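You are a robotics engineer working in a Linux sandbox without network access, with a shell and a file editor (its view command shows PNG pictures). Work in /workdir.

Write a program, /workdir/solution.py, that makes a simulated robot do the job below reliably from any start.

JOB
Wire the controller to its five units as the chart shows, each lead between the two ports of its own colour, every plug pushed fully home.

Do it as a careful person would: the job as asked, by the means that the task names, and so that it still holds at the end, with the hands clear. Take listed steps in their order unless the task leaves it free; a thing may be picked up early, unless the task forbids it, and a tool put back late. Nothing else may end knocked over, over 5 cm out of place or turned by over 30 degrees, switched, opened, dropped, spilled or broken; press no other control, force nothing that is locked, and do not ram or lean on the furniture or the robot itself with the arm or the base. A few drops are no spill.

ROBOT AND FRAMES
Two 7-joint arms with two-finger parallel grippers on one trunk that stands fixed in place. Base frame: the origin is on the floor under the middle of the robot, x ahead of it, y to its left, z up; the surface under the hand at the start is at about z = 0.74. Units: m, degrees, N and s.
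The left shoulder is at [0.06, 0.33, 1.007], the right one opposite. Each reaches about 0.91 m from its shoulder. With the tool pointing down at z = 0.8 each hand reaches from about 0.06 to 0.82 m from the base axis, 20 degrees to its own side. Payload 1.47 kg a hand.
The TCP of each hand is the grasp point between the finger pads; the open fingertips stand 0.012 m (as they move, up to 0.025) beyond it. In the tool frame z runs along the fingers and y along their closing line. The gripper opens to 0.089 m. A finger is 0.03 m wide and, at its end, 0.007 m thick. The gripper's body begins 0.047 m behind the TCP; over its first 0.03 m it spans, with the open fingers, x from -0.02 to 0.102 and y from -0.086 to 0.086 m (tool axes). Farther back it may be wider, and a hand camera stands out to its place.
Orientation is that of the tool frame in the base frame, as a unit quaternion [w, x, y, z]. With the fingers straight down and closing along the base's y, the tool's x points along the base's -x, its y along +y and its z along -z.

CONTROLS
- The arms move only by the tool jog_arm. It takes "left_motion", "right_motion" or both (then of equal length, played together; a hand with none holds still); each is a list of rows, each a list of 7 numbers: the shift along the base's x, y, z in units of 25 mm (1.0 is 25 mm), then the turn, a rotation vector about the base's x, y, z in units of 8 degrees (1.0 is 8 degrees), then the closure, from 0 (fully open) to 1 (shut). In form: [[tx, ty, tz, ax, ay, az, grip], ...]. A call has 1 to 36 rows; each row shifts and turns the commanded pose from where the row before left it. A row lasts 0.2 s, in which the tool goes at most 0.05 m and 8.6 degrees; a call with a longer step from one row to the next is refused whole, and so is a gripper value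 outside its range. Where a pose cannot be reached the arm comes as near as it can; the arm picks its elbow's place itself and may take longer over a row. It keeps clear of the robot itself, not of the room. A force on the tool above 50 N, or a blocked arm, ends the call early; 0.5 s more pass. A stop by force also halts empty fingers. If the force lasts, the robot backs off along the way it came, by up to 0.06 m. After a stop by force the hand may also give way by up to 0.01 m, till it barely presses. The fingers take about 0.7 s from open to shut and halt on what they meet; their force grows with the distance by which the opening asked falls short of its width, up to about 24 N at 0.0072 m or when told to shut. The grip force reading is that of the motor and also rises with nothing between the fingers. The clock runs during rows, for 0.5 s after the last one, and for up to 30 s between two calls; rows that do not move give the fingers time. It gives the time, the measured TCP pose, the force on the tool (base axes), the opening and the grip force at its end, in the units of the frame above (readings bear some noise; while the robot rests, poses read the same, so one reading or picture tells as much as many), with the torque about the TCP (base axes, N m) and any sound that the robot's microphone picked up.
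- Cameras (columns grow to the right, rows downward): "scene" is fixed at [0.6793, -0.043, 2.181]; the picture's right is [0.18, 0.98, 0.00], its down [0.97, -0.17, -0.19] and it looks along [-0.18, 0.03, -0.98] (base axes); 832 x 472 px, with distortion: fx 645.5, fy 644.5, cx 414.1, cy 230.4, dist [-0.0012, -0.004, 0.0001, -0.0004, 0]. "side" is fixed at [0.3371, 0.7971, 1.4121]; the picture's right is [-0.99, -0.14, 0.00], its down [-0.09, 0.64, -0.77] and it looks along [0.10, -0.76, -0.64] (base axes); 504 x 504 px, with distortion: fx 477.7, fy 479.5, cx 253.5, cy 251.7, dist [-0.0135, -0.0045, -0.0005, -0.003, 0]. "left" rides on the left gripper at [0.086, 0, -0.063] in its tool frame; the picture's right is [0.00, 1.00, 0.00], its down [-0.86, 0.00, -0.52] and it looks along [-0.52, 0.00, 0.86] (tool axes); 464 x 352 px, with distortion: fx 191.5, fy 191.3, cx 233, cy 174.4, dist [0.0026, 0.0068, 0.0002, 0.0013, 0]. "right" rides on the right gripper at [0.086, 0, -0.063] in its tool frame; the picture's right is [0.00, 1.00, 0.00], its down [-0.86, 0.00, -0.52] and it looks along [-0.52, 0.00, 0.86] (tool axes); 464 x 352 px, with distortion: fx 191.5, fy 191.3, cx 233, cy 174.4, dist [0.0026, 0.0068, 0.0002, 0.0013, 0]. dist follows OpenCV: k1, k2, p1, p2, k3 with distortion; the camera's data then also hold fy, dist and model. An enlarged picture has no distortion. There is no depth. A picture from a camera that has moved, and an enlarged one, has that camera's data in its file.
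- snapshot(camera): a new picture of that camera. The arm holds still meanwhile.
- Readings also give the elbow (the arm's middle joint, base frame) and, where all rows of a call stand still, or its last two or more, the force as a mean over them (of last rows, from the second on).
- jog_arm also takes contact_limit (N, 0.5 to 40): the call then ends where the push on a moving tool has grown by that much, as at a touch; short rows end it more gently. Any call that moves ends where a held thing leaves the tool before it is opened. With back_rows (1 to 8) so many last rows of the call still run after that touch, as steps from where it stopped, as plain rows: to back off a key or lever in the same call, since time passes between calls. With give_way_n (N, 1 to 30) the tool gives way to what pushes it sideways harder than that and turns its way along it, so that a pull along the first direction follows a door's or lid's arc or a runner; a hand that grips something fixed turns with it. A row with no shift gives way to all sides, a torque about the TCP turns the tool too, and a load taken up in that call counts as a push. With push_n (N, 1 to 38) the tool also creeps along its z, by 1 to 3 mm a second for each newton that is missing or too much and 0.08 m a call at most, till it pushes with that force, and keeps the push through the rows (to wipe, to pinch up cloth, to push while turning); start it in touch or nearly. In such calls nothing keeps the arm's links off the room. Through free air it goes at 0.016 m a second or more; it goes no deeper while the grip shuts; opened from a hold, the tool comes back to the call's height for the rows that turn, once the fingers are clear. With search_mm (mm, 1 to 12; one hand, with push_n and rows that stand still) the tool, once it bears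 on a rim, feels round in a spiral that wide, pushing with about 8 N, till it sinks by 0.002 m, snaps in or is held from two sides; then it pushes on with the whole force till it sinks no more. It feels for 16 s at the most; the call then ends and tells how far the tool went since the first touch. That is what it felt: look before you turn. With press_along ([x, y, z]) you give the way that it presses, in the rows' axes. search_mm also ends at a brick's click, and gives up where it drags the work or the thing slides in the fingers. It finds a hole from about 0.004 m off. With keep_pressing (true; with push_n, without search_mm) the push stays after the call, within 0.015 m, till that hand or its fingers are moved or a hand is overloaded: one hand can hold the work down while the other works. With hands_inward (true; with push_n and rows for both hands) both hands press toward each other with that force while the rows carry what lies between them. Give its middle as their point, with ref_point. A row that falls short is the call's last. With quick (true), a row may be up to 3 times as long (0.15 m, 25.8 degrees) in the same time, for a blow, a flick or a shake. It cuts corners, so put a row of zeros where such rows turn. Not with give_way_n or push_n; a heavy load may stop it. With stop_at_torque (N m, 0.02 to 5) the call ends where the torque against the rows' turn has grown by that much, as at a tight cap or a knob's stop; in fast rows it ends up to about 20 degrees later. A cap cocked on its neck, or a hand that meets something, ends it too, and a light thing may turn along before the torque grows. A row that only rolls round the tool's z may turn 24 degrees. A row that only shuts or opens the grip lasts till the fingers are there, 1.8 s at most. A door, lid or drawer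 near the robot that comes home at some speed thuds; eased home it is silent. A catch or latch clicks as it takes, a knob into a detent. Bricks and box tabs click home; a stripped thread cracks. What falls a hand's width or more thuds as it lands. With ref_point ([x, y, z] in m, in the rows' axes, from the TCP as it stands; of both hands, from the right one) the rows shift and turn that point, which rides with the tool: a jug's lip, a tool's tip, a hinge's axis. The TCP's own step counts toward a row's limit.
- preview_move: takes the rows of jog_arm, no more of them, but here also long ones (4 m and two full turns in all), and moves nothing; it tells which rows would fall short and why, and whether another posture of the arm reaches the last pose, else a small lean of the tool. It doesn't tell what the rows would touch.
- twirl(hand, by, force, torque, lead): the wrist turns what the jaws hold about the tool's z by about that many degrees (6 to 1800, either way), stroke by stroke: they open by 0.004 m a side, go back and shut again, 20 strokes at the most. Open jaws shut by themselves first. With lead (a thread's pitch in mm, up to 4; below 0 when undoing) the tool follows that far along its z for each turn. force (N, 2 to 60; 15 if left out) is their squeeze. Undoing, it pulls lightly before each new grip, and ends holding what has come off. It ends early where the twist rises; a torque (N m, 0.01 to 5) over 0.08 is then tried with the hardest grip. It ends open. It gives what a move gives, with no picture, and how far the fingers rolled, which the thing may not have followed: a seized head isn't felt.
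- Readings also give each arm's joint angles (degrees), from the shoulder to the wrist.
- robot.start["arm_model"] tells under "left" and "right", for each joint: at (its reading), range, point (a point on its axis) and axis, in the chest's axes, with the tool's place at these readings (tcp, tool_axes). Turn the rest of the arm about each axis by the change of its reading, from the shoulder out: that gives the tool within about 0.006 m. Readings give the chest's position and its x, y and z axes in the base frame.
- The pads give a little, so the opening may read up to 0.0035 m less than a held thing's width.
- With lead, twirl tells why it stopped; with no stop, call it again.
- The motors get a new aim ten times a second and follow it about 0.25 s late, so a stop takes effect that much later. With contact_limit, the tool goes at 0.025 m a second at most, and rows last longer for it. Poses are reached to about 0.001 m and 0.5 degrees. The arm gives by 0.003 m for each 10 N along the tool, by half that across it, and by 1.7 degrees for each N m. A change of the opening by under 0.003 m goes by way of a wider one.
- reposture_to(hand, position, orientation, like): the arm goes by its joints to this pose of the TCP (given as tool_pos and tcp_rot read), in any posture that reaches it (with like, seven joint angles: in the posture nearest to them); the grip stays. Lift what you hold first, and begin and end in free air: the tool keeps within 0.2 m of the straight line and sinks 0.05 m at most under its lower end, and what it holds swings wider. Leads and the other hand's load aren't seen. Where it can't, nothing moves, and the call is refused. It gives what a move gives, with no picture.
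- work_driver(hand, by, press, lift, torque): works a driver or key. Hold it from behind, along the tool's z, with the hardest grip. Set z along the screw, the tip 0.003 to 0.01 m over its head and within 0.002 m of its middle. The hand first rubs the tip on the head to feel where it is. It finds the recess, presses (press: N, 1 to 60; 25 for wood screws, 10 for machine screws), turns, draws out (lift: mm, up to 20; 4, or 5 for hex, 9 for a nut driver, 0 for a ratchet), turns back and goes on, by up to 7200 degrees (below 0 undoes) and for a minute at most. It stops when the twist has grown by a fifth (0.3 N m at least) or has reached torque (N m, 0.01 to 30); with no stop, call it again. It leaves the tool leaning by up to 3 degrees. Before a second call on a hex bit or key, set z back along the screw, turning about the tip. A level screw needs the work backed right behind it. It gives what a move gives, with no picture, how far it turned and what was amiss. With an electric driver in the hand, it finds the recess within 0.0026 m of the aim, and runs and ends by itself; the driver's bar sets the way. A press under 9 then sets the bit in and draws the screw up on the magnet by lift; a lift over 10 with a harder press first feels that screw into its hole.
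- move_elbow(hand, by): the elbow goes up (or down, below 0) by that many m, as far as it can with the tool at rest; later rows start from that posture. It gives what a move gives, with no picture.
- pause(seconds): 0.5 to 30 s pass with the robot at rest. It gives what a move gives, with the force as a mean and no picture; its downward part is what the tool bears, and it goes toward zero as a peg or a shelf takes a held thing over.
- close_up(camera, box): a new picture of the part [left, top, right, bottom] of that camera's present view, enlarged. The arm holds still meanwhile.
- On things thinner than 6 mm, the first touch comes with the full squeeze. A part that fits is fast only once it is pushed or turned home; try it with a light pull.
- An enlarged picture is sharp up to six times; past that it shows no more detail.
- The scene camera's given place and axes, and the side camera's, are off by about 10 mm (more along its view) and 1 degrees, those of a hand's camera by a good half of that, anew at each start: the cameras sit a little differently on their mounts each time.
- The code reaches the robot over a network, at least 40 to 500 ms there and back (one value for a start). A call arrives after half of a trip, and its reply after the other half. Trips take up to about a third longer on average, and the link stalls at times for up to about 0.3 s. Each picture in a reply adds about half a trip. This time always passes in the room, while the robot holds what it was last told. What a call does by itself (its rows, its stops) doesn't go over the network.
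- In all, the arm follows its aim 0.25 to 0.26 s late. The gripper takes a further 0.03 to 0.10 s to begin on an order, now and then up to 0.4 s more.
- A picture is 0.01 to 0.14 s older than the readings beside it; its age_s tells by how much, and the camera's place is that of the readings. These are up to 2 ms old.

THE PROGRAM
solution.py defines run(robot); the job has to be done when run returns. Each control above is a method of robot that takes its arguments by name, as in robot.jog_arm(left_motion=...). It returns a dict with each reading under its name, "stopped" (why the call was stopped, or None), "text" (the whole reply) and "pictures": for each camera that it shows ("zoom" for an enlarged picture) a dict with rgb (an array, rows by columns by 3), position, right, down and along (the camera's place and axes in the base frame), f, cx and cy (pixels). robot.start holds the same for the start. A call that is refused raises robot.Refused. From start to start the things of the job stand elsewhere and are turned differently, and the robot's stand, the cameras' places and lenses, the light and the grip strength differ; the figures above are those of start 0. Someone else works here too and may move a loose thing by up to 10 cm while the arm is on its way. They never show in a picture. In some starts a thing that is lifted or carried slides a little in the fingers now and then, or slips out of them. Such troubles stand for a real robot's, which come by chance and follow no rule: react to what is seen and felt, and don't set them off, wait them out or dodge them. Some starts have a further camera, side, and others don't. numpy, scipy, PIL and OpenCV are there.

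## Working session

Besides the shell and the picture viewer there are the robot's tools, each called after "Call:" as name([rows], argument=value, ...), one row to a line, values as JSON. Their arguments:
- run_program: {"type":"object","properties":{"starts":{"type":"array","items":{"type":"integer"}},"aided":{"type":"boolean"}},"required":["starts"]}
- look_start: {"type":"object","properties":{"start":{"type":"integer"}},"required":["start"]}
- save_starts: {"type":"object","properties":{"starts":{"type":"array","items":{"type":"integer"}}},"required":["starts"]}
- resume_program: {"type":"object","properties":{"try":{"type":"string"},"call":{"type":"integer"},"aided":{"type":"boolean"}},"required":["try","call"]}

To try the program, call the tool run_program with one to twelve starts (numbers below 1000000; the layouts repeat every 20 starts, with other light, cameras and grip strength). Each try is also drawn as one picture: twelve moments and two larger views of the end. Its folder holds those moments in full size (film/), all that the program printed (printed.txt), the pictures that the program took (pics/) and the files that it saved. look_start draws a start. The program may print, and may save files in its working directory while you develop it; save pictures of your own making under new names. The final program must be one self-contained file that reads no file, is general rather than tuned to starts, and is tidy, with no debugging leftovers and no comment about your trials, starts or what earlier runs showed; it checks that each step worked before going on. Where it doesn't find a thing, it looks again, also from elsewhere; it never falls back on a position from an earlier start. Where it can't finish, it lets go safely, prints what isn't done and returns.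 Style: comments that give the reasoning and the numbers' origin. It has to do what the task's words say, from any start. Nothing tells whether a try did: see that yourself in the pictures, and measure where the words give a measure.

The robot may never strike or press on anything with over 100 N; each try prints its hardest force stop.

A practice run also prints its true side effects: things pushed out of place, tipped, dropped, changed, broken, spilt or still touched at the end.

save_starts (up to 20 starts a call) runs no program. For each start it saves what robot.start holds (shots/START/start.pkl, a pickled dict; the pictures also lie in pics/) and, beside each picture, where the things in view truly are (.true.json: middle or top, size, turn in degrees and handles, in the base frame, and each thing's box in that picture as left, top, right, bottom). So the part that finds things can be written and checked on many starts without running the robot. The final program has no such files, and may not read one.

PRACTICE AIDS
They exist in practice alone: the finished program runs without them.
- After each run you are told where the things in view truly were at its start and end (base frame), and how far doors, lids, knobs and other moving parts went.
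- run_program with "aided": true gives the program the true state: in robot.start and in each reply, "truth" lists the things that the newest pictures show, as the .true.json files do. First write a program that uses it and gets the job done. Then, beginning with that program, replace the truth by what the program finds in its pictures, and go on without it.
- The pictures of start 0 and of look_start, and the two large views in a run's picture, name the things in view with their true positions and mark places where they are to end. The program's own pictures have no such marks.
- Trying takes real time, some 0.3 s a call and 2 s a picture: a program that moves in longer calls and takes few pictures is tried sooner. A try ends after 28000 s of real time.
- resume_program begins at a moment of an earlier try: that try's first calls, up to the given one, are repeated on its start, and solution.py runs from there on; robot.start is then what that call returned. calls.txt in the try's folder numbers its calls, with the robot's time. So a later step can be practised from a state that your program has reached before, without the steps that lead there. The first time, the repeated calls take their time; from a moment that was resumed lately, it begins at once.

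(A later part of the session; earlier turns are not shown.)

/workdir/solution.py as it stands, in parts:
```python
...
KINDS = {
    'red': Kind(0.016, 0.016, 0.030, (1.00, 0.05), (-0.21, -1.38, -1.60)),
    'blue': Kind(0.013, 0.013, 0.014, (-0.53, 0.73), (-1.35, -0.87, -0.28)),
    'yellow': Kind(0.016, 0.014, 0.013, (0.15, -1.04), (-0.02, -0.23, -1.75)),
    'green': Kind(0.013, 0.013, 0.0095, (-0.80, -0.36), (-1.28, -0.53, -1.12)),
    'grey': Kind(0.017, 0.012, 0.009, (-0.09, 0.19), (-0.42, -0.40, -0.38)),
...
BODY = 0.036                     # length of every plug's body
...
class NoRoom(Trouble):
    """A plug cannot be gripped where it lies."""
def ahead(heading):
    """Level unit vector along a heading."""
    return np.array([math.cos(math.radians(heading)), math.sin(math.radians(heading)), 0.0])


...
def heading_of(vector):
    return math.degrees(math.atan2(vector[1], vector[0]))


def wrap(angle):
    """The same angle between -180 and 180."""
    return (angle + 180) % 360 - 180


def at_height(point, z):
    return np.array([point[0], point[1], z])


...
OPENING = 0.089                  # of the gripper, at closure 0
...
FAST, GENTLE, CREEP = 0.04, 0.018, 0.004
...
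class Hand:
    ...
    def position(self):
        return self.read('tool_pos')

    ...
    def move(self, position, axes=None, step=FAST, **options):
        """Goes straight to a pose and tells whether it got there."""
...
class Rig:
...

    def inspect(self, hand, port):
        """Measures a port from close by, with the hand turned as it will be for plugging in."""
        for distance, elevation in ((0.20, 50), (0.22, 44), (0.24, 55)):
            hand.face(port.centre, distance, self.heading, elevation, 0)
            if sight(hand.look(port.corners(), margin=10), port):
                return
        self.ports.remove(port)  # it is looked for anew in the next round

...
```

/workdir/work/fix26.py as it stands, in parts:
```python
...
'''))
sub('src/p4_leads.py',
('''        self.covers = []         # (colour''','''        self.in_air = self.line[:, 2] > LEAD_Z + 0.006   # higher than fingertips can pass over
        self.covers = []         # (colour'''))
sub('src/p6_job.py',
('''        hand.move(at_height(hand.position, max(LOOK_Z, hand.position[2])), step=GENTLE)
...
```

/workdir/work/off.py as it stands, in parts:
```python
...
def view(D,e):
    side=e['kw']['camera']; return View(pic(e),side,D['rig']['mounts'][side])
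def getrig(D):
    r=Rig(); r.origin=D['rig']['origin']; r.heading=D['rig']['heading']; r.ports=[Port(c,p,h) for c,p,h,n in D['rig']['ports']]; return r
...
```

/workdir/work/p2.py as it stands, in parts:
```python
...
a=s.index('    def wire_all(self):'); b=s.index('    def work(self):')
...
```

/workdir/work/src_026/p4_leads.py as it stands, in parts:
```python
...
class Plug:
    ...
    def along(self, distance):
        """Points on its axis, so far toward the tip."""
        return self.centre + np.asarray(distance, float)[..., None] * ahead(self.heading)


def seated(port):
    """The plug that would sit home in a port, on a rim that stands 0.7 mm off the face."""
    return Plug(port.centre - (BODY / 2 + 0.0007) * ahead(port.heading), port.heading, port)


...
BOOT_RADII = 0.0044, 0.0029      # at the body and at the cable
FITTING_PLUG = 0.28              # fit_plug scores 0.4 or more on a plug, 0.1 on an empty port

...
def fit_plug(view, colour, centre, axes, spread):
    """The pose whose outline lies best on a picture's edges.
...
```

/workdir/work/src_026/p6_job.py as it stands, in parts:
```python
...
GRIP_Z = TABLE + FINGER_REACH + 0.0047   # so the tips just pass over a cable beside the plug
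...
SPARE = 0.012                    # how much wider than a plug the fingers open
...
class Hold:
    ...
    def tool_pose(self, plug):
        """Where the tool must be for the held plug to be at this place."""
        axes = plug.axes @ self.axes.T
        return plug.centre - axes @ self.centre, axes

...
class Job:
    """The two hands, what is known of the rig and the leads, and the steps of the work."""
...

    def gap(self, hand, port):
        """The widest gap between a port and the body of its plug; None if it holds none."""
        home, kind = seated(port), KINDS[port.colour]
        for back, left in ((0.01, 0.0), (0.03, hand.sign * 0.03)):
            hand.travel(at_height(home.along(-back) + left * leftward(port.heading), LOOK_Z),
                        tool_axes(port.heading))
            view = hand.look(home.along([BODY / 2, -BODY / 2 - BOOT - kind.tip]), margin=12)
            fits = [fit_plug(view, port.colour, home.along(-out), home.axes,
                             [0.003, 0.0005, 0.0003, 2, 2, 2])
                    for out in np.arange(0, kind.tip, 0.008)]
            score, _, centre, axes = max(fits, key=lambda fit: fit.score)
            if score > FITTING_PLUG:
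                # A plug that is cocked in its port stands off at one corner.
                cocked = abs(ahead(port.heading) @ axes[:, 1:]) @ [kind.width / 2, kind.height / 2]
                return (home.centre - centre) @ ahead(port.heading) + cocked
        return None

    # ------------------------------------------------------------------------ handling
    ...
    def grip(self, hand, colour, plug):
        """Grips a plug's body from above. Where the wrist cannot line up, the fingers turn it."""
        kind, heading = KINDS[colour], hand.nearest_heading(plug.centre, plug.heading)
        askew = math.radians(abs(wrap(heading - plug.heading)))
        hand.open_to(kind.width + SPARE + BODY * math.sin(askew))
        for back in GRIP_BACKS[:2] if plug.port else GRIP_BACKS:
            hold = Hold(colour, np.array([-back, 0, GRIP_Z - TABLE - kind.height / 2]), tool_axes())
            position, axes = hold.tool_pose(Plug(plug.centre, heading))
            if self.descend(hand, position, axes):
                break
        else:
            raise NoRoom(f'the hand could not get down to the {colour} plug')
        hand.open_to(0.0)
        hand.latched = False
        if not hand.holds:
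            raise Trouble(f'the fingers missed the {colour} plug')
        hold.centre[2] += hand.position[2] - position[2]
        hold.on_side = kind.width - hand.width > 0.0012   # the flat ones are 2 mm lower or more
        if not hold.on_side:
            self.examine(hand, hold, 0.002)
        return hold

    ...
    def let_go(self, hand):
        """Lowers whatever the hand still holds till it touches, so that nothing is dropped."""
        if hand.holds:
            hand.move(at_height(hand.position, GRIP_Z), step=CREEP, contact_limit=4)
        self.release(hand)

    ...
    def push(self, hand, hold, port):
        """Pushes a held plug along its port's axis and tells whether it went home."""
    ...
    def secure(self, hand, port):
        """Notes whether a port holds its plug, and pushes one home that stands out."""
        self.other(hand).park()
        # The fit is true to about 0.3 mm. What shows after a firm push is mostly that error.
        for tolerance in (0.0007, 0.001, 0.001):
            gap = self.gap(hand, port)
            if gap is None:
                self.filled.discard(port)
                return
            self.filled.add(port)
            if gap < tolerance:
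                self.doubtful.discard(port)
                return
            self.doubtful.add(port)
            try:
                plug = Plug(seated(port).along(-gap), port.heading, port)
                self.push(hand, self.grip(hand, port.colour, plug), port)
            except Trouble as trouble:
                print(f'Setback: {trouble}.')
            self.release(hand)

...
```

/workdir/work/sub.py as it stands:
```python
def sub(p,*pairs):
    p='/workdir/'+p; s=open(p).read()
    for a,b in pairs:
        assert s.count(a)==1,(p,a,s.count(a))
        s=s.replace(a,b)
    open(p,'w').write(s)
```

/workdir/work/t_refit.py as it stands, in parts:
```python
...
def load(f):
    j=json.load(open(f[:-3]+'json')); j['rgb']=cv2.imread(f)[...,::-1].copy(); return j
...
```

View /workdir/work/m.png

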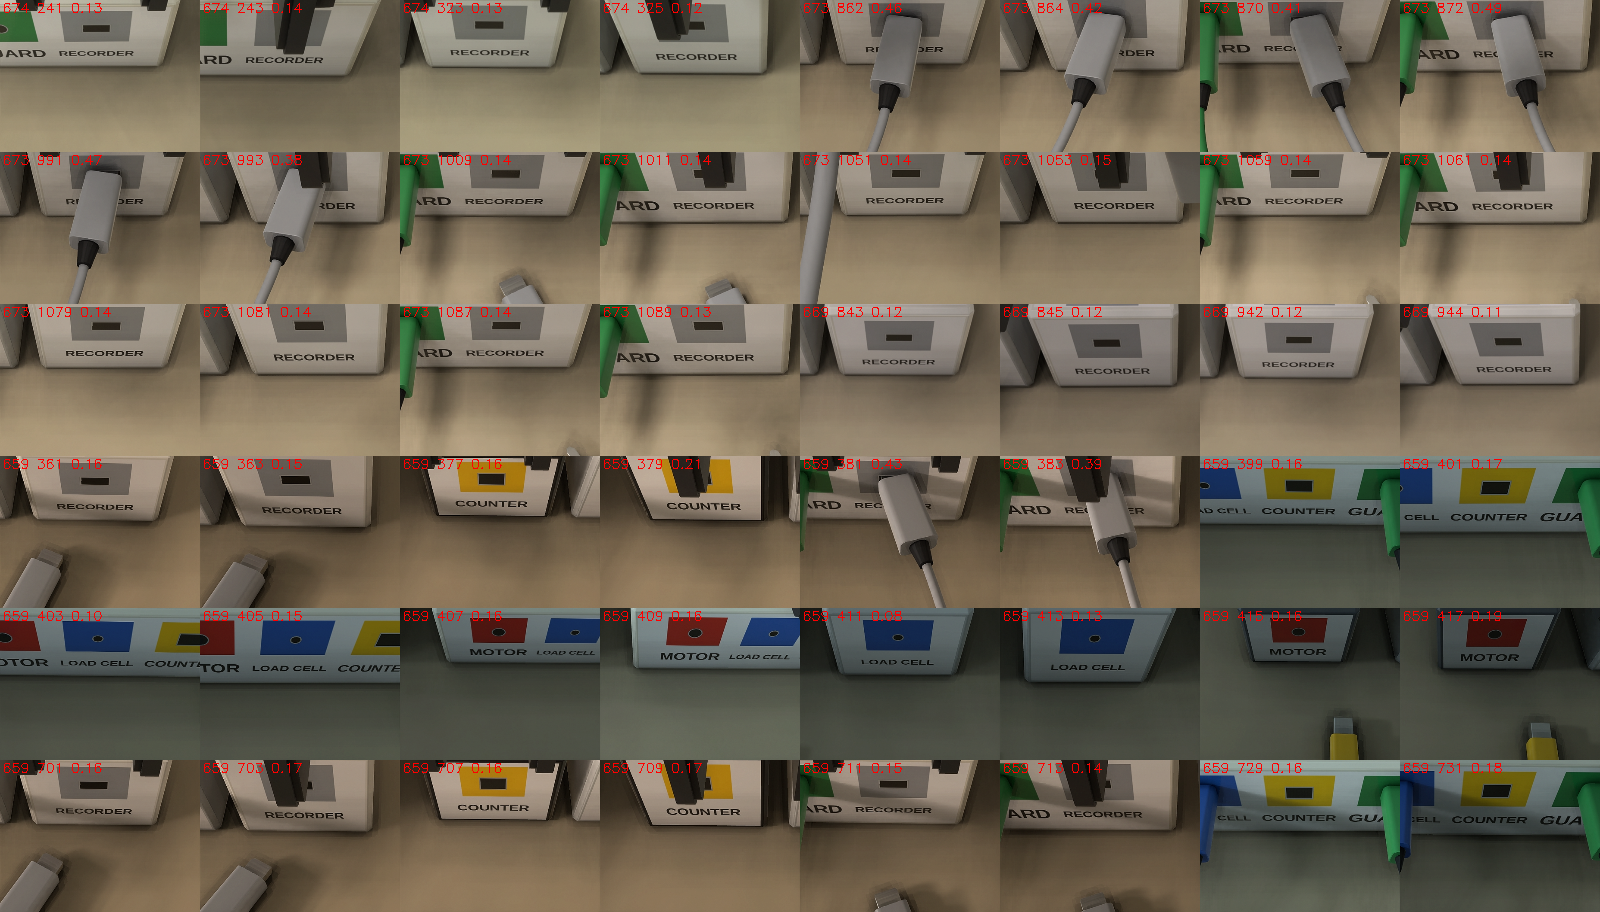

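```bash
cd /workdir/work; cat > fix27.py <<'E'
from sub import sub
sub('src/p6_job.py',
('''    def gap(self, hand, port):
        """The widest gap between a port and the body of its plug; None if it holds none."""
''','''    def inspect(self, hand, port):
        """The plug in a port and the widest gap between its body and the face, or two Nones."""
'''),
('''            score, _, centre, axes = max(fits, key=lambda fit: fit.score)
            if score > FITTING_PLUG:
''','''            if max(fit.score for fit in fits) <= FITTING_PLUG:
                # A tug at its cable can swing a plug about its tip by up to 20 degrees.
                swung = [Plug(port.centre, port.heading + turn) for turn in (-18, -9, 9, 18)]
                fits = [fit_plug(view, port.colour, plug.along(-BODY / 2 - 0.002), plug.axes,
                                 [0.003, 0.002, 0.002, 6, 6, 6]) for plug in swung]
            score, _, centre, axes = max(fits, key=lambda fit: fit.score)
            if score > FITTING_PLUG:
'''),
('''                return (home.centre - centre) @ ahead(port.heading) + cocked
        return None
''','''                gap = (home.centre - centre) @ ahead(port.heading) + cocked
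                return Plug(centre, heading_of(axes[:, 0]), port), gap
        return None, None
'''),
('''        askew = math.radians(abs(wrap(heading - plug.heading)))
        hand.open_to(kind.width + SPARE + BODY * math.sin(askew))
''','''        askew = abs(wrap(heading - plug.heading))
        if askew > 60:           # the fingers would jam on its two ends
            raise NoRoom(f'the {colour} plug lies crosswise to the fingers')
        hand.open_to(kind.width + SPARE + BODY * math.sin(math.radians(askew)))
'''),
('''        if hand.holds:
            hand.move(at_height(hand.position, GRIP_Z), step=CREEP, contact_limit=4)
''','''        if hand.holds and hand.position[2] > GRIP_Z + 0.008:   # any lower, it is down already
            hand.move(at_height(hand.position, GRIP_Z), step=CREEP, contact_limit=4)
'''),
('''            gap = self.gap(hand, port)
            if gap is None:
''','''            plug, gap = self.inspect(hand, port)
            if plug is None:
'''),
('''            try:
                plug = Plug(seated(port).along(-gap), port.heading, port)
                self.push(hand, self.grip(hand, port.colour, plug), port)
''','''            straight = Plug(seated(port).along(-gap), port.heading, port)
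            # The closing fingers straighten a few degrees. For more, the hand turns with the plug.
            swung = abs(wrap(plug.heading - port.heading)) > 5
            try:
                hold = self.grip(hand, port.colour, plug if swung else straight)
                if swung:
                    hand.move(*hold.tool_pose(straight), CREEP, contact_limit=10)
                self.push(hand, hold, port)
'''))
sub('src/p4_leads.py',("fit_plug scores 0.4 or more on a plug, 0.1 on an empty port","fit_plug scores about 0.45 on a plug, up to 0.2 on an empty port"))
E
python3 fix27.py && cd .. && python3 work/build.py && awk 'length>100' solution.py; python3 -m pyflakes solution.py 2>&1 | head; grep -n "self\.gap\|\.gap(" solution.py; tail -18 solution.py; cd work
cat > t_sec.py <<'E'
# offline dry run of secure() on logged pictures with a stand-in hand
from replay import *
D=load('026_start73'); job=Job(R); job.rig=getrig(D); hand=job.hands[1]
for ks in ((870,872),(866,866),(1009,1011),(874,885)):
    vs=[view(D,D['log'][k]) for k in ks]; port=min(job.rig.ports,key=lambda p:abs(p.centre[1]-vs[0].position[1])); it=iter(vs*9); calls=[]
    hand.travel=lambda *a:None; hand.look=lambda *a,**k:next(it); job.hands[0].park=lambda:None
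    hand.move=lambda p,a=None,step=0,**k:(calls.append(('move',p.round(3),None if a is None else round(heading_of(-a[:,0])),k)),True)[1]
    hand.settle=lambda *a:None
    def open_to(w): hand.closure=1-w/OPENING; hand.readings['right_width']=max(w,KINDS[port.colour].width); calls.append(('open',round(w,3)))
    hand.open_to=open_to; job.examine=lambda *a:None; job.push=lambda *a:calls.append('push')
    hand.readings['right_tool_pos']=[0.6,-0.1,0.806]
    job.secure(hand,port); print(ks,port.colour,port.centre.round(3),port in job.filled,port in job.doubtful,calls[:7])
E
timeout 100 python3 t_sec.py; cp ../solution.py solution_027.py
```

```text
python3.13: No module named pyflakes
        self.doubtful = set(self.rig.ports)
        for port in sorted(self.rig.ports, key=lambda port: port.centre[1]):
            self.secure(self.hands[int(port.centre[1] < 0)], port)


def run(robot):
    job = Job(robot)
    for _ in range(ROUNDS_MOST):
        for stage in (job.wire, job.check):
            try:
                stage()
            except Exception as trouble:   # whatever it was, what follows looks at things anew
                print(f'Setback: {trouble}.')
            job.withdraw()
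        if not job.unfinished():
            print('All five leads are plugged in.')
            return
    print(f'Not done. These leads are not fully plugged in: {", ".join(job.unfinished())}.')
(870, 872) grey [ 0.614 -0.105  0.782] True True [('open', 0.029), ('move', array([ 0.591, -0.112,  0.829]), 15, {'contact_limit': 6}), ('move', array([ 0.591, -0.112,  0.807]), 15, {'contact_limit': 6}), ('open', 0.0), ('move', array([ 0.588, -0.105,  0.805]), 0, {'contact_limit': 10}), 'push', ('open', 0.029)]
(866, 866) green [ 0.614 -0.309  0.782] True False []
(1009, 1011) grey [ 0.614 -0.105  0.782] False True []
(874, 885) green [ 0.615 -0.057  0.782] True False [('open', 0.025), ('move', array([ 0.592, -0.057,  0.828]), 0, {'contact_limit': 6}), ('move', array([ 0.592, -0.057,  0.806]), 0, {'contact_limit': 6}), ('open', 0.0), 'push', ('open', 0.025), ('move', array([ 0.6 , -0.1 ,  0.87]), None, {})]
```

Call:
run_program(starts=[210,211,212,214])

```text
start 210: the program ran to its end; ended at 1111 s after 611 calls; force stops 0; side effects: none; picture: runs/027_start210/film.png
truly, at the start (base frame, m): red lead middle [0.396, 0.001, 0.743]; red plug middle [0.534, 0.052, 0.748], turned -91.0 degrees; red plug middle [0.53, -0.052, 0.748], turned -90.0 degrees; blue lead middle [0.295, -0.059, 0.742]; blue plug middle [0.435, -0.075, 0.747], turned -117.0 degrees; blue plug middle [0.381, -0.166, 0.746], turned -121.0 degrees; yellow lead middle [0.327, 0.259, 0.743]; yellow plug middle [0.458, 0.302, 0.747], turned -94.0 degrees; yellow plug middle [0.45, 0.198, 0.747], turned -94.0 degrees; green lead middle [0.396, -0.327, 0.743]; green plug middle [0.522, -0.275, 0.746], turned -90.0 degrees; green plug middle [0.522, -0.379, 0.746], turned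 -90.0 degrees; grey lead middle [0.405, 0.014, 0.743]; grey plug middle [0.503, 0.091, 0.746], turned -79.0 degrees; grey plug middle [0.553, -0.005, 0.746], turned -82.0 degrees
truly, at the end (base frame, m): red lead middle [0.482, 0.151, 0.759]; red plug middle [0.606, 0.265, 0.782], turned -90.0 degrees; red plug middle [0.606, 0.036, 0.782], turned -90.0 degrees; blue lead middle [0.475, 0.07, 0.76]; blue plug middle [0.598, 0.155, 0.782], turned -90.0 degrees; blue plug middle [0.598, -0.012, 0.782], turned -90.0 degrees; yellow lead middle [0.48, -0.167, 0.76]; yellow plug middle [0.598, -0.06, 0.782], turned -90.0 degrees; yellow plug middle [0.598, -0.275, 0.782], turned -90.0 degrees; green lead middle [0.486, -0.234, 0.759]; green plug middle [0.596, -0.108, 0.782], turned -90.0 degrees; green plug middle [0.596, -0.36, 0.782], turned -90.0 degrees; grey lead middle [0.493, -0.3, 0.763]; grey plug middle [0.596, -0.156, 0.782], turned -90.0 degrees; grey plug middle [0.596, -0.445, 0.782], turned -90.0 degrees
Setback: the left hand was stopped: stopped in row 1 (left hand): the held thing left the tool; the commanded pose is now the measured one.
All five leads are plugged in.

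start 211: the program ran to its end; ended at 1238 s after 598 calls; force stops 0; side effects: none; picture: runs/027_start211/film.png
truly, at the start (base frame, m): red lead middle [0.331, -0.021, 0.743]; red plug middle [0.467, 0.033, 0.748], turned -89.0 degrees; red plug middle [0.468, -0.071, 0.748], turned -89.0 degrees; blue lead middle [0.327, -0.235, 0.744]; blue plug middle [0.452, -0.173, 0.746], turned -85.0 degrees; blue plug middle [0.459, -0.277, 0.746], turned -85.0 degrees; yellow lead middle [0.442, 0.359, 0.743]; yellow plug middle [0.579, 0.343, 0.747], turned -119.0 degrees; yellow plug middle [0.529, 0.252, 0.747], turned -119.0 degrees; green lead middle [0.359, -0.37, 0.743]; green plug middle [0.492, -0.337, 0.746], turned -99.0 degrees; green plug middle [0.477, -0.44, 0.746], turned -99.0 degrees; grey lead middle [0.388, -0.184, 0.743]; grey plug middle [0.51, -0.122, 0.746], turned -85.0 degrees; grey plug middle [0.518, -0.226, 0.746], turned -85.0 degrees
truly, at the end (base frame, m): red lead middle [0.482, 0.15, 0.759]; red plug middle [0.606, 0.265, 0.782], turned -90.0 degrees; red plug middle [0.606, 0.036, 0.782], turned -90.0 degrees; blue lead middle [0.475, 0.072, 0.76]; blue plug middle [0.598, 0.155, 0.782], turned -90.0 degrees; blue plug middle [0.598, -0.012, 0.782], turned -90.0 degrees; yellow lead middle [0.48, -0.167, 0.76]; yellow plug middle [0.598, -0.06, 0.782], turned -90.0 degrees; yellow plug middle [0.598, -0.275, 0.782], turned -90.0 degrees; green lead middle [0.485, -0.234, 0.762]; green plug middle [0.596, -0.108, 0.782], turned -90.0 degrees; green plug middle [0.596, -0.36, 0.782], turned -90.0 degrees; grey lead middle [0.494, -0.3, 0.76]; grey plug middle [0.596, -0.156, 0.782], turned -90.0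 degrees; grey plug middle [0.596, -0.445, 0.782], turned -90.0 degrees
All five leads are plugged in.

start 212: the program ran to its end; ended at 1376 s after 669 calls; force stops 0; side effects: none; picture: runs/027_start212/film.png
truly, at the start (base frame, m): red lead middle [0.338, 0.057, 0.743]; red plug middle [0.476, 0.105, 0.748], turned -92.0 degrees; red plug middle [0.473, 0.001, 0.748], turned -92.0 degrees; blue lead middle [0.353, -0.3, 0.743]; blue plug middle [0.477, -0.238, 0.746], turned -85.0 degrees; blue plug middle [0.485, -0.342, 0.746], turned -85.0 degrees; yellow lead middle [0.397, 0.303, 0.743]; yellow plug middle [0.533, 0.329, 0.747], turned -101.0 degrees; yellow plug middle [0.513, 0.227, 0.747], turned -101.0 degrees; green lead middle [0.254, -0.429, 0.742]; green plug middle [0.386, -0.392, 0.746], turned -96.0 degrees; green plug middle [0.374, -0.495, 0.746], turned -96.0 degrees; grey lead middle [0.346, -0.168, 0.743]; grey plug middle [0.457, -0.089, 0.746], turned -77.0 degrees; grey plug middle [0.481, -0.19, 0.746], turned -77.0 degrees
truly, at the end (base frame, m): red lead middle [0.432, 0.099, 0.759]; red plug middle [0.556, 0.215, 0.782], turned -90.0 degrees; red plug middle [0.556, -0.014, 0.782], turned -90.0 degrees; blue lead middle [0.425, 0.022, 0.76]; blue plug middle [0.548, 0.105, 0.782], turned -90.0 degrees; blue plug middle [0.548, -0.062, 0.782], turned -90.0 degrees; yellow lead middle [0.43, -0.217, 0.759]; yellow plug middle [0.548, -0.11, 0.782], turned -90.0 degrees; yellow plug middle [0.548, -0.325, 0.782], turned -90.0 degrees; green lead middle [0.435, -0.285, 0.761]; green plug middle [0.546, -0.158, 0.782], turned -89.0 degrees; green plug middle [0.546, -0.41, 0.782], turned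 -90.0 degrees; grey lead middle [0.443, -0.35, 0.764]; grey plug middle [0.546, -0.206, 0.782], turned -90.0 degrees; grey plug middle [0.546, -0.495, 0.782], turned -90.0 degrees
Setback: the right hand was stopped: stopped in row 1 (right hand): the held thing left the tool; the commanded pose is now the measured one.
Setback: the hand could not get down to the grey plug.
All five leads are plugged in.

start 214: the program ran to its end; ended at 1197 s after 666 calls; force stops 0; side effects: none; picture: runs/027_start214/film.png
truly, at the start (base frame, m): red lead middle [0.304, 0.157, 0.745]; red plug middle [0.413, 0.256, 0.748], turned -73.0 degrees; red plug middle [0.445, 0.162, 0.748], turned -64.0 degrees; blue lead middle [0.344, -0.194, 0.743]; blue plug middle [0.447, -0.102, 0.746], turned -70.0 degrees; blue plug middle [0.483, -0.2, 0.746], turned -69.0 degrees; yellow lead middle [0.323, 0.261, 0.743]; yellow plug middle [0.451, 0.313, 0.747], turned -90.0 degrees; yellow plug middle [0.45, 0.208, 0.747], turned -85.0 degrees; green lead middle [0.309, -0.324, 0.743]; green plug middle [0.398, -0.218, 0.747], turned -63.0 degrees; green plug middle [0.445, -0.314, 0.746], turned -63.0 degrees; grey lead middle [0.366, 0.048, 0.744]; grey plug middle [0.502, 0.063, 0.746], turned -104.0 degrees; grey plug middle [0.473, -0.037, 0.746], turned -107.0 degrees
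truly, at the end (base frame, m): red lead middle [0.432, 0.249, 0.759]; red plug middle [0.556, 0.365, 0.782], turned -90.0 degrees; red plug middle [0.556, 0.136, 0.782], turned -90.0 degrees; blue lead middle [0.425, 0.173, 0.76]; blue plug middle [0.548, 0.255, 0.782], turned -90.0 degrees; blue plug middle [0.548, 0.088, 0.782], turned -90.0 degrees; yellow lead middle [0.43, -0.068, 0.76]; yellow plug middle [0.548, 0.04, 0.782], turned -90.0 degrees; yellow plug middle [0.548, -0.175, 0.782], turned -90.0 degrees; green lead middle [0.436, -0.135, 0.76]; green plug middle [0.546, -0.008, 0.782], turned -90.0 degrees; green plug middle [0.546, -0.26, 0.782], turned -90.0 degrees; grey lead middle [0.444, -0.2, 0.76]; grey plug middle [0.546, -0.056, 0.782], turned -90.0 degrees; grey plug middle [0.546, -0.345, 0.782], turned -90.0 degrees
All five leads are plugged in.
```

```bash
cd /workdir/runs; for d in 020_* 021_* 024_*; do n=${d#*start}; echo "$((n%20)) $(grep -o 't[ =:]*[0-9.]*' $d/calls.txt | tail -1) $(tail -1 $d/calls.txt | cut -c1-50)"; done | sort -n | cut -c1-70; cmp ../solution.py ../work/solution_027.py && echo same
```

```text
0 t 561 1033.9 s jog_arm
0 t 578 1078.5 s jog_arm
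1 t 658 1233.7 s jog_arm
1 t 747 1368.8 s jog_arm
2 t 498 954.5 s jog_arm
2 t 540 1230.7 s jog_arm
3 t 633 1365.8 s jog_arm
3 t 684 1181.7 s jog_arm
3 t 741 1611.0 s jog_arm
4 t 771 1422.0 s jog_arm
4 t 847 1524.5 s jog_arm
5 t 582 1091.2 s jog_arm
5 t 586 1229.8 s jog_arm
6 t 547 1063.1 s jog_arm
6 t 553 1174.0 s jog_arm
7 t 577 1109.4 s jog_arm
7 t 778 1434.5 s jog_arm
8 t 567 1171.3 s jog_arm
8 t 583 1361.9 s jog_arm
9 t 603 1231.8 s jog_arm
9 t 611 1274.0 s jog_arm
10 t 544 1158.8 s jog_arm
10 t 551 986.0 s jog_arm
11 t 595 1133.1 s jog_arm
12 t 577 1140.1 s jog_arm
12 t 585 1097.4 s jog_arm
13 t 669 1196.9 s jog_arm
13 t 836 1453.5 s jog_arm
14 t 642 1411.4 s jog_arm
15 t 589 1048.3 s jog_arm
15 t 643 1107.7 s jog_arm
16 t 575 1063.0 s jog_arm
17 t 582 1211.6 s jog_arm
18 t 557 1017.2 s jog_arm
19 t 508 983.1 s jog_arm
19 t 549 1063.9 s jog_arm
same
```

Call:
run_program(starts=[216,217,218,219,220,226])

```text
start 216: the program ran to its end; ended at 1001 s after 582 calls; force stops 0; side effects: none; picture: runs/028_start216/film.png
truly, at the start (base frame, m): red lead middle [0.396, -0.007, 0.743]; red plug middle [0.514, 0.079, 0.748], turned -75.0 degrees; red plug middle [0.541, -0.021, 0.748], turned -75.0 degrees; blue lead middle [0.34, -0.276, 0.743]; blue plug middle [0.465, -0.215, 0.746], turned -86.0 degrees; blue plug middle [0.472, -0.319, 0.746], turned -86.0 degrees; yellow lead middle [0.354, 0.176, 0.743]; yellow plug middle [0.47, 0.251, 0.747], turned -79.0 degrees; yellow plug middle [0.489, 0.149, 0.747], turned -79.0 degrees; green lead middle [0.418, -0.516, 0.743]; green plug middle [0.522, -0.427, 0.746], turned -72.0 degrees; green plug middle [0.555, -0.526, 0.746], turned -72.0 degrees; grey lead middle [0.412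, -0.158, 0.743]; grey plug middle [0.528, -0.089, 0.746], turned -80.0 degrees; grey plug middle [0.546, -0.192, 0.746], turned -80.0 degrees
truly, at the end (base frame, m): red lead middle [0.482, 0.1, 0.759]; red plug middle [0.606, 0.215, 0.782], turned -90.0 degrees; red plug middle [0.606, -0.014, 0.782], turned -90.0 degrees; blue lead middle [0.475, 0.023, 0.76]; blue plug middle [0.598, 0.105, 0.782], turned -90.0 degrees; blue plug middle [0.598, -0.062, 0.782], turned -90.0 degrees; yellow lead middle [0.48, -0.217, 0.759]; yellow plug middle [0.598, -0.11, 0.782], turned -90.0 degrees; yellow plug middle [0.598, -0.325, 0.782], turned -90.0 degrees; green lead middle [0.486, -0.284, 0.761]; green plug middle [0.596, -0.158, 0.782], turned -90.0 degrees; green plug middle [0.596, -0.41, 0.782], turned -90.0 degrees; grey lead middle [0.493, -0.349, 0.763]; grey plug middle [0.596, -0.206, 0.782], turned -90.0 degrees; grey plug middle [0.596, -0.495, 0.782], turned -90.0 degrees
All five leads are plugged in.

start 217: the program ran to its end; ended at 1182 s after 601 calls; force stops 0; side effects: none; picture: runs/028_start217/film.png
truly, at the start (base frame, m): red lead middle [0.408, 0.23, 0.745]; red plug middle [0.55, 0.271, 0.748], turned -90.0 degrees; red plug middle [0.538, 0.166, 0.748], turned -96.0 degrees; blue lead middle [0.474, -0.005, 0.743]; blue plug middle [0.612, 0.005, 0.746], turned -108.0 degrees; blue plug middle [0.58, -0.094, 0.746], turned -108.0 degrees; yellow lead middle [0.394, 0.233, 0.743]; yellow plug middle [0.507, 0.309, 0.747], turned -76.0 degrees; yellow plug middle [0.531, 0.21, 0.747], turned -88.0 degrees; green lead middle [0.384, -0.293, 0.743]; green plug middle [0.516, -0.257, 0.746], turned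 -97.0 degrees; green plug middle [0.503, -0.36, 0.746], turned -97.0 degrees; grey lead middle [0.418, 0.097, 0.744]; grey plug middle [0.564, 0.095, 0.746], turned -112.0 degrees; grey plug middle [0.503, 0.0, 0.746], turned -109.0 degrees
truly, at the end (base frame, m): red lead middle [0.531, 0.252, 0.761]; red plug middle [0.656, 0.365, 0.782], turned -90.0 degrees; red plug middle [0.656, 0.136, 0.782], turned -90.0 degrees; blue lead middle [0.525, 0.17, 0.76]; blue plug middle [0.648, 0.255, 0.782], turned -90.0 degrees; blue plug middle [0.648, 0.088, 0.782], turned -90.0 degrees; yellow lead middle [0.53, -0.068, 0.76]; yellow plug middle [0.648, 0.04, 0.782], turned -90.0 degrees; yellow plug middle [0.648, -0.175, 0.782], turned -90.0 degrees; green lead middle [0.536, -0.134, 0.759]; green plug middle [0.646, -0.008, 0.782], turned -90.0 degrees; green plug middle [0.646, -0.26, 0.782], turned -90.0 degrees; grey lead middle [0.543, -0.2, 0.763]; grey plug middle [0.646, -0.056, 0.782], turned -90.0 degrees; grey plug middle [0.646, -0.345, 0.782], turned -90.0 degrees
All five leads are plugged in.

start 218: the program ran to its end; ended at 1060 s after 527 calls; force stops 0; side effects: none; picture: runs/028_start218/film.png
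truly, at the start (base frame, m): red lead middle [0.328, 0.204, 0.743]; red plug middle [0.465, 0.256, 0.748], turned -90.0 degrees; red plug middle [0.465, 0.152, 0.748], turned -90.0 degrees; blue lead middle [0.273, -0.053, 0.743]; blue plug middle [0.393, 0.017, 0.746], turned -82.0 degrees; blue plug middle [0.408, -0.086, 0.746], turned -82.0 degrees; yellow lead middle [0.377, 0.41, 0.743]; yellow plug middle [0.512, 0.441, 0.747], turned -99.0 degrees; yellow plug middle [0.495, 0.338, 0.747], turned -99.0 degrees; green lead middle [0.36, -0.296, 0.743]; green plug middle [0.488, -0.248, 0.746], turned -92.0 degrees; green plug middle [0.485, -0.352, 0.746], turned -92.0 degrees; grey lead middle [0.358, -0.112, 0.743]; grey plug middle [0.468, -0.031, 0.746], turned -76.0 degrees; grey plug middle [0.494, -0.132, 0.746], turned -76.0 degrees
truly, at the end (base frame, m): red lead middle [0.432, 0.25, 0.759]; red plug middle [0.556, 0.365, 0.782], turned -90.0 degrees; red plug middle [0.556, 0.136, 0.782], turned -90.0 degrees; blue lead middle [0.425, 0.171, 0.76]; blue plug middle [0.548, 0.255, 0.782], turned -90.0 degrees; blue plug middle [0.548, 0.088, 0.782], turned -90.0 degrees; yellow lead middle [0.43, -0.067, 0.759]; yellow plug middle [0.548, 0.04, 0.782], turned -90.0 degrees; yellow plug middle [0.548, -0.175, 0.782], turned -90.0 degrees; green lead middle [0.435, -0.134, 0.761]; green plug middle [0.546, -0.008, 0.782], turned -90.0 degrees; green plug middle [0.546, -0.26, 0.782], turned -90.0 degrees; grey lead middle [0.443, -0.199, 0.763]; grey plug middle [0.546, -0.056, 0.782], turned -91.0 degrees; grey plug middle [0.546, -0.345, 0.782], turned -90.0 degrees
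All five leads are plugged in.

start 219: the program ran to its end; ended at 1109 s after 534 calls; force stops 0; side effects: none; picture: runs/028_start219/film.png
truly, at the start (base frame, m): red lead middle [0.319, 0.153, 0.743]; red plug middle [0.464, 0.14, 0.748], turned -116.0 degrees; red plug middle [0.419, 0.047, 0.748], turned -116.0 degrees; blue lead middle [0.324, -0.123, 0.743]; blue plug middle [0.444, -0.052, 0.746], turned -81.0 degrees; blue plug middle [0.459, -0.155, 0.746], turned -81.0 degrees; yellow lead middle [0.411, 0.386, 0.743]; yellow plug middle [0.538, 0.441, 0.747], turned -89.0 degrees; yellow plug middle [0.541, 0.337, 0.747], turned -89.0 degrees; green lead middle [0.309, -0.316, 0.742]; green plug middle [0.404, -0.217, 0.746], turned -66.0 degrees; green plug middle [0.446, -0.313, 0.746], turned -66.0 degrees; grey lead middle [0.44, 0.092, 0.749]; grey plug middle [0.559, 0.142, 0.746], turned -86.0 degrees; grey plug middle [0.566, 0.039, 0.746], turned -86.0 degrees
truly, at the end (base frame, m): red lead middle [0.482, 0.25, 0.759]; red plug middle [0.606, 0.365, 0.782], turned -90.0 degrees; red plug middle [0.606, 0.136, 0.782], turned -90.0 degrees; blue lead middle [0.475, 0.17, 0.76]; blue plug middle [0.598, 0.255, 0.782], turned -90.0 degrees; blue plug middle [0.598, 0.088, 0.782], turned -90.0 degrees; yellow lead middle [0.483, -0.05, 0.762]; yellow plug middle [0.598, 0.04, 0.782], turned -90.0 degrees; yellow plug middle [0.598, -0.174, 0.782], turned -91.0 degrees; green lead middle [0.486, -0.134, 0.759]; green plug middle [0.596, -0.008, 0.782], turned -90.0 degrees; green plug middle [0.596, -0.26, 0.782], turned -90.0 degrees; grey lead middle [0.494, -0.197, 0.764]; grey plug middle [0.596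, -0.056, 0.782], turned -90.0 degrees; grey plug middle [0.596, -0.345, 0.782], turned -90.0 degrees
All five leads are plugged in.

start 220: the program ran to its end; ended at 980 s after 569 calls; force stops 0; side effects: none; picture: runs/028_start220/film.png
truly, at the start (base frame, m): red lead middle [0.358, 0.167, 0.743]; red plug middle [0.503, 0.189, 0.748], turned -102.0 degrees; red plug middle [0.48, 0.087, 0.748], turned -102.0 degrees; blue lead middle [0.313, -0.017, 0.742]; blue plug middle [0.451, -0.002, 0.746], turned -106.0 degrees; blue plug middle [0.423, -0.102, 0.746], turned -106.0 degrees; yellow lead middle [0.478, 0.442, 0.743]; yellow plug middle [0.611, 0.406, 0.747], turned -127.0 degrees; yellow plug middle [0.548, 0.324, 0.747], turned -127.0 degrees; green lead middle [0.382, -0.38, 0.743]; green plug middle [0.481, -0.286, 0.746], turned -69.0 degrees; green plug middle [0.519, -0.383, 0.746], turned -69.0 degrees; grey lead middle [0.427, 0.037, 0.748]; grey plug middle [0.564, 0.033, 0.746], turned -117.0 degrees; grey plug middle [0.517, -0.059, 0.746], turned -117.0 degrees
truly, at the end (base frame, m): red lead middle [0.482, 0.199, 0.759]; red plug middle [0.606, 0.315, 0.782], turned -90.0 degrees; red plug middle [0.606, 0.086, 0.782], turned -90.0 degrees; blue lead middle [0.475, 0.121, 0.76]; blue plug middle [0.598, 0.205, 0.782], turned -90.0 degrees; blue plug middle [0.598, 0.038, 0.782], turned -90.0 degrees; yellow lead middle [0.48, -0.116, 0.76]; yellow plug middle [0.598, -0.01, 0.782], turned -90.0 degrees; yellow plug middle [0.598, -0.225, 0.782], turned -90.0 degrees; green lead middle [0.485, -0.184, 0.763]; green plug middle [0.596, -0.058, 0.782], turned -90.0 degrees; green plug middle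 [0.596, -0.31, 0.782], turned -90.0 degrees; grey lead middle [0.495, -0.253, 0.761]; grey plug middle [0.596, -0.106, 0.782], turned -90.0 degrees; grey plug middle [0.596, -0.395, 0.782], turned -90.0 degrees
All five leads are plugged in.

start 226: the program ran to its end; ended at 1001 s after 548 calls; force stops 0; side effects: none; picture: runs/028_start226/film.png
truly, at the start (base frame, m): red lead middle [0.388, 0.156, 0.743]; red plug middle [0.521, 0.209, 0.748], turned -90.0 degrees; red plug middle [0.528, 0.108, 0.748], turned -90.0 degrees; blue lead middle [0.332, -0.153, 0.743]; blue plug middle [0.469, -0.128, 0.746], turned -102.0 degrees; blue plug middle [0.448, -0.23, 0.746], turned -102.0 degrees; yellow lead middle [0.367, 0.298, 0.743]; yellow plug middle [0.503, 0.353, 0.747], turned -80.0 degrees; yellow plug middle [0.488, 0.252, 0.747], turned -88.0 degrees; green lead middle [0.311, -0.325, 0.742]; green plug middle [0.434, -0.266, 0.746], turned -87.0 degrees; green plug middle [0.44, -0.369, 0.746], turned -87.0 degrees; grey lead middle [0.39, -0.061, 0.743]; grey plug middle [0.477, 0.022, 0.746], turned -56.0 degrees; grey plug middle [0.536, -0.065, 0.746], turned -56.0 degrees
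truly, at the end (base frame, m): red lead middle [0.482, 0.201, 0.759]; red plug middle [0.606, 0.315, 0.782], turned -90.0 degrees; red plug middle [0.606, 0.086, 0.782], turned -90.0 degrees; blue lead middle [0.475, 0.122, 0.76]; blue plug middle [0.598, 0.205, 0.782], turned -90.0 degrees; blue plug middle [0.598, 0.038, 0.782], turned -89.0 degrees; yellow lead middle [0.48, -0.117, 0.76]; yellow plug middle [0.598, -0.01, 0.782], turned -90.0 degrees; yellow plug middle [0.598, -0.225, 0.782], turned -90.0 degrees; green lead middle [0.486, -0.184, 0.759]; green plug middle [0.596, -0.058, 0.782], turned -90.0 degrees; green plug middle [0.596, -0.31, 0.782], turned -90.0 degrees; grey lead middle [0.495, -0.242, 0.763]; grey plug middle [0.596, -0.106, 0.782], turned -90.0 degrees; grey plug middle [0.596, -0.395, 0.782], turned -90.0 degrees
All five leads are plugged in.
```

```bash
cd /workdir; cmp solution.py work/solution_027.py && echo same; grep -nE "open\(|pickle|truth|\.note|debug|start [0-9]" solution.py; cat work/t_final.py; cat work/t_seq.py; cd work; timeout 100 python3 t_final.py 027_start210 027_start211 027_start212 027_start214 028_start216 028_start217 028_start218 028_start219 028_start220 028_start226 && cp m.png final.png
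```

```text
same
import sys,glob,cv2,numpy as np
rows=[]
for run in sys.argv[1:]:
    fs=sorted(glob.glob(f'/workdir/runs/{run}/pics/*zoom.*g'),key=lambda f:int(f.split('/')[-1].split('_')[0]))[-10:]
    ims=[cv2.imread(f) for f in fs]
    ims=[cv2.resize(i[:, i.shape[1]//4:-i.shape[1]//4],(160,243),interpolation=cv2.INTER_AREA) for i in ims]
    row=np.hstack(ims[::-1]); cv2.putText(row,run,(3,14),0,0.5,(255,255,255),1); rows.append(row)
cv2.imwrite('/workdir/work/m.png',np.vstack(rows))
import sys,re
for run in sys.argv[1:]:
    L=[l.split() for l in open(f'/workdir/runs/{run}/calls.txt')]
    s=''.join({'jog_arm':'j','close_up':'C','reposture_to':'R','move_elbow':'e'}.get(l[3],'?') for l in L)
    print(run,len(s))
    starts=[m.start() for m in re.finditer(r'(?<!C)CCjC',s)]+[len(s)]
    print('  ',' '.join(f'{a+1}:'+re.sub(r'j+',lambda m:str(len(m[0])),s[a+4:b]) for a,b in zip(starts,starts[1:])))
```

View /workdir/work/final.png

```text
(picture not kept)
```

```bash
cd /workdir/work; python3 t_seq.py 027_start210 027_start212; cat t_over.py | head -20
```

```text
027_start210 611
   55:CCCC1C5C3C8C1 85:1C4C3C5C1 107:CCCC1C7C7 132:2C13C5 158:CCCCC1C13C7 190:1C6C7 210:1C7C3C7C1 237:1C5C3C6C1 261:CC1C5C7R 283:1C4C7 301:2C5C7 321:1C7C7 342:2C4C7 361:2C4C7R 381:1C5C7 400:2C4C3C6C7C4C1 437:1C6C3C9C1 465:2C5C3C8C1 492:2C6C3C5C1 517:1C5C7 536:1C7C3C5C1 561:2C5C3C6C4C1C1C1C1C1C1C2C1C1C3
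027_start212 669
   56:2C5C7 76:2C7C7 98:2C6C3C6C1 124:1C4C3C6C7C4C1 160:1C7C7 181:1C4C7 199:2C6C3C6C1 225:1C4C3C8C1 250:1C6C7 270:1C5C7 289:2C5C7 309:2C6C7 330:1C5C7 349:2C7C7 371:1C5C7 390:1C5C3C6C1 414:1C4C3C7C1 438:1C6C7 458:1C5C3C7C1 483:1C7C3C6C1 509:1C5C5 526:1C6C7 546:1C5C3C5C1 569:1C24R 600:1C7C7 621:1C4C3C6C4C1C1C1C1C1C1C1C2C1C3
import glob,cv2,numpy as np,json,sys
run='/workdir/runs/'+sys.argv[1]; a,b=int(sys.argv[2]),int(sys.argv[3]); mode=sys.argv[4] if len(sys.argv)>4 else 'all'
L=[l.split() for l in open(run+'/calls.txt')]
cs=[int(l[0]) for l in L if l[3]=='close_up']
fs=sorted(glob.glob(run+'/pics/*zoom.png'),key=lambda f:int(f.split('/')[-1].split('_')[0]))
ims=[]
for c,f in zip(cs,fs):
    if not a<=c<=b: continue
    j=json.load(open(f[:-3]+'json')); z=j['position'][2]; y=j['position'][1]
    hi=z>1.1
    if hi and j['f']>450: continue
    if mode=='L' and not(hi and y>0.2): continue
    if mode=='R' and not(hi and y<-0.2): continue
    if mode=='M' and not(hi and abs(y)<0.2): continue
    if mode=='near' and hi: continue
    i=cv2.resize(cv2.imread(f),(400,304),interpolation=cv2.INTER_AREA); i=np.uint8(255*(i/255)**0.7); i=np.ascontiguousarray(i[::-1,::-1]); cv2.putText(i,f'{c} z{z:.2f}',(3,14),0,0.5,(255,255,255),1); ims.append(i)
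print(len(ims))
ims=ims[-20:]
while len(ims)%4: ims.append(ims[0]*0)
cv2.imwrite('/workdir/work/m.png',np.vstack([np.hstack(ims[k:k+4]) for k in range(0,len(ims),4)]))
```

```bash
cd /workdir/work; python3 t_over.py 027_start212 505 606 all; cp m.png s212.png; python3 t_over.py 027_start210 132 162 all; python3 -c "
import cv2,numpy as np
a=cv2.imread('s212.png'); b=cv2.imread('m.png'); cv2.imwrite('m.png',np.vstack([a,b]))"
```

```text
26
8
```

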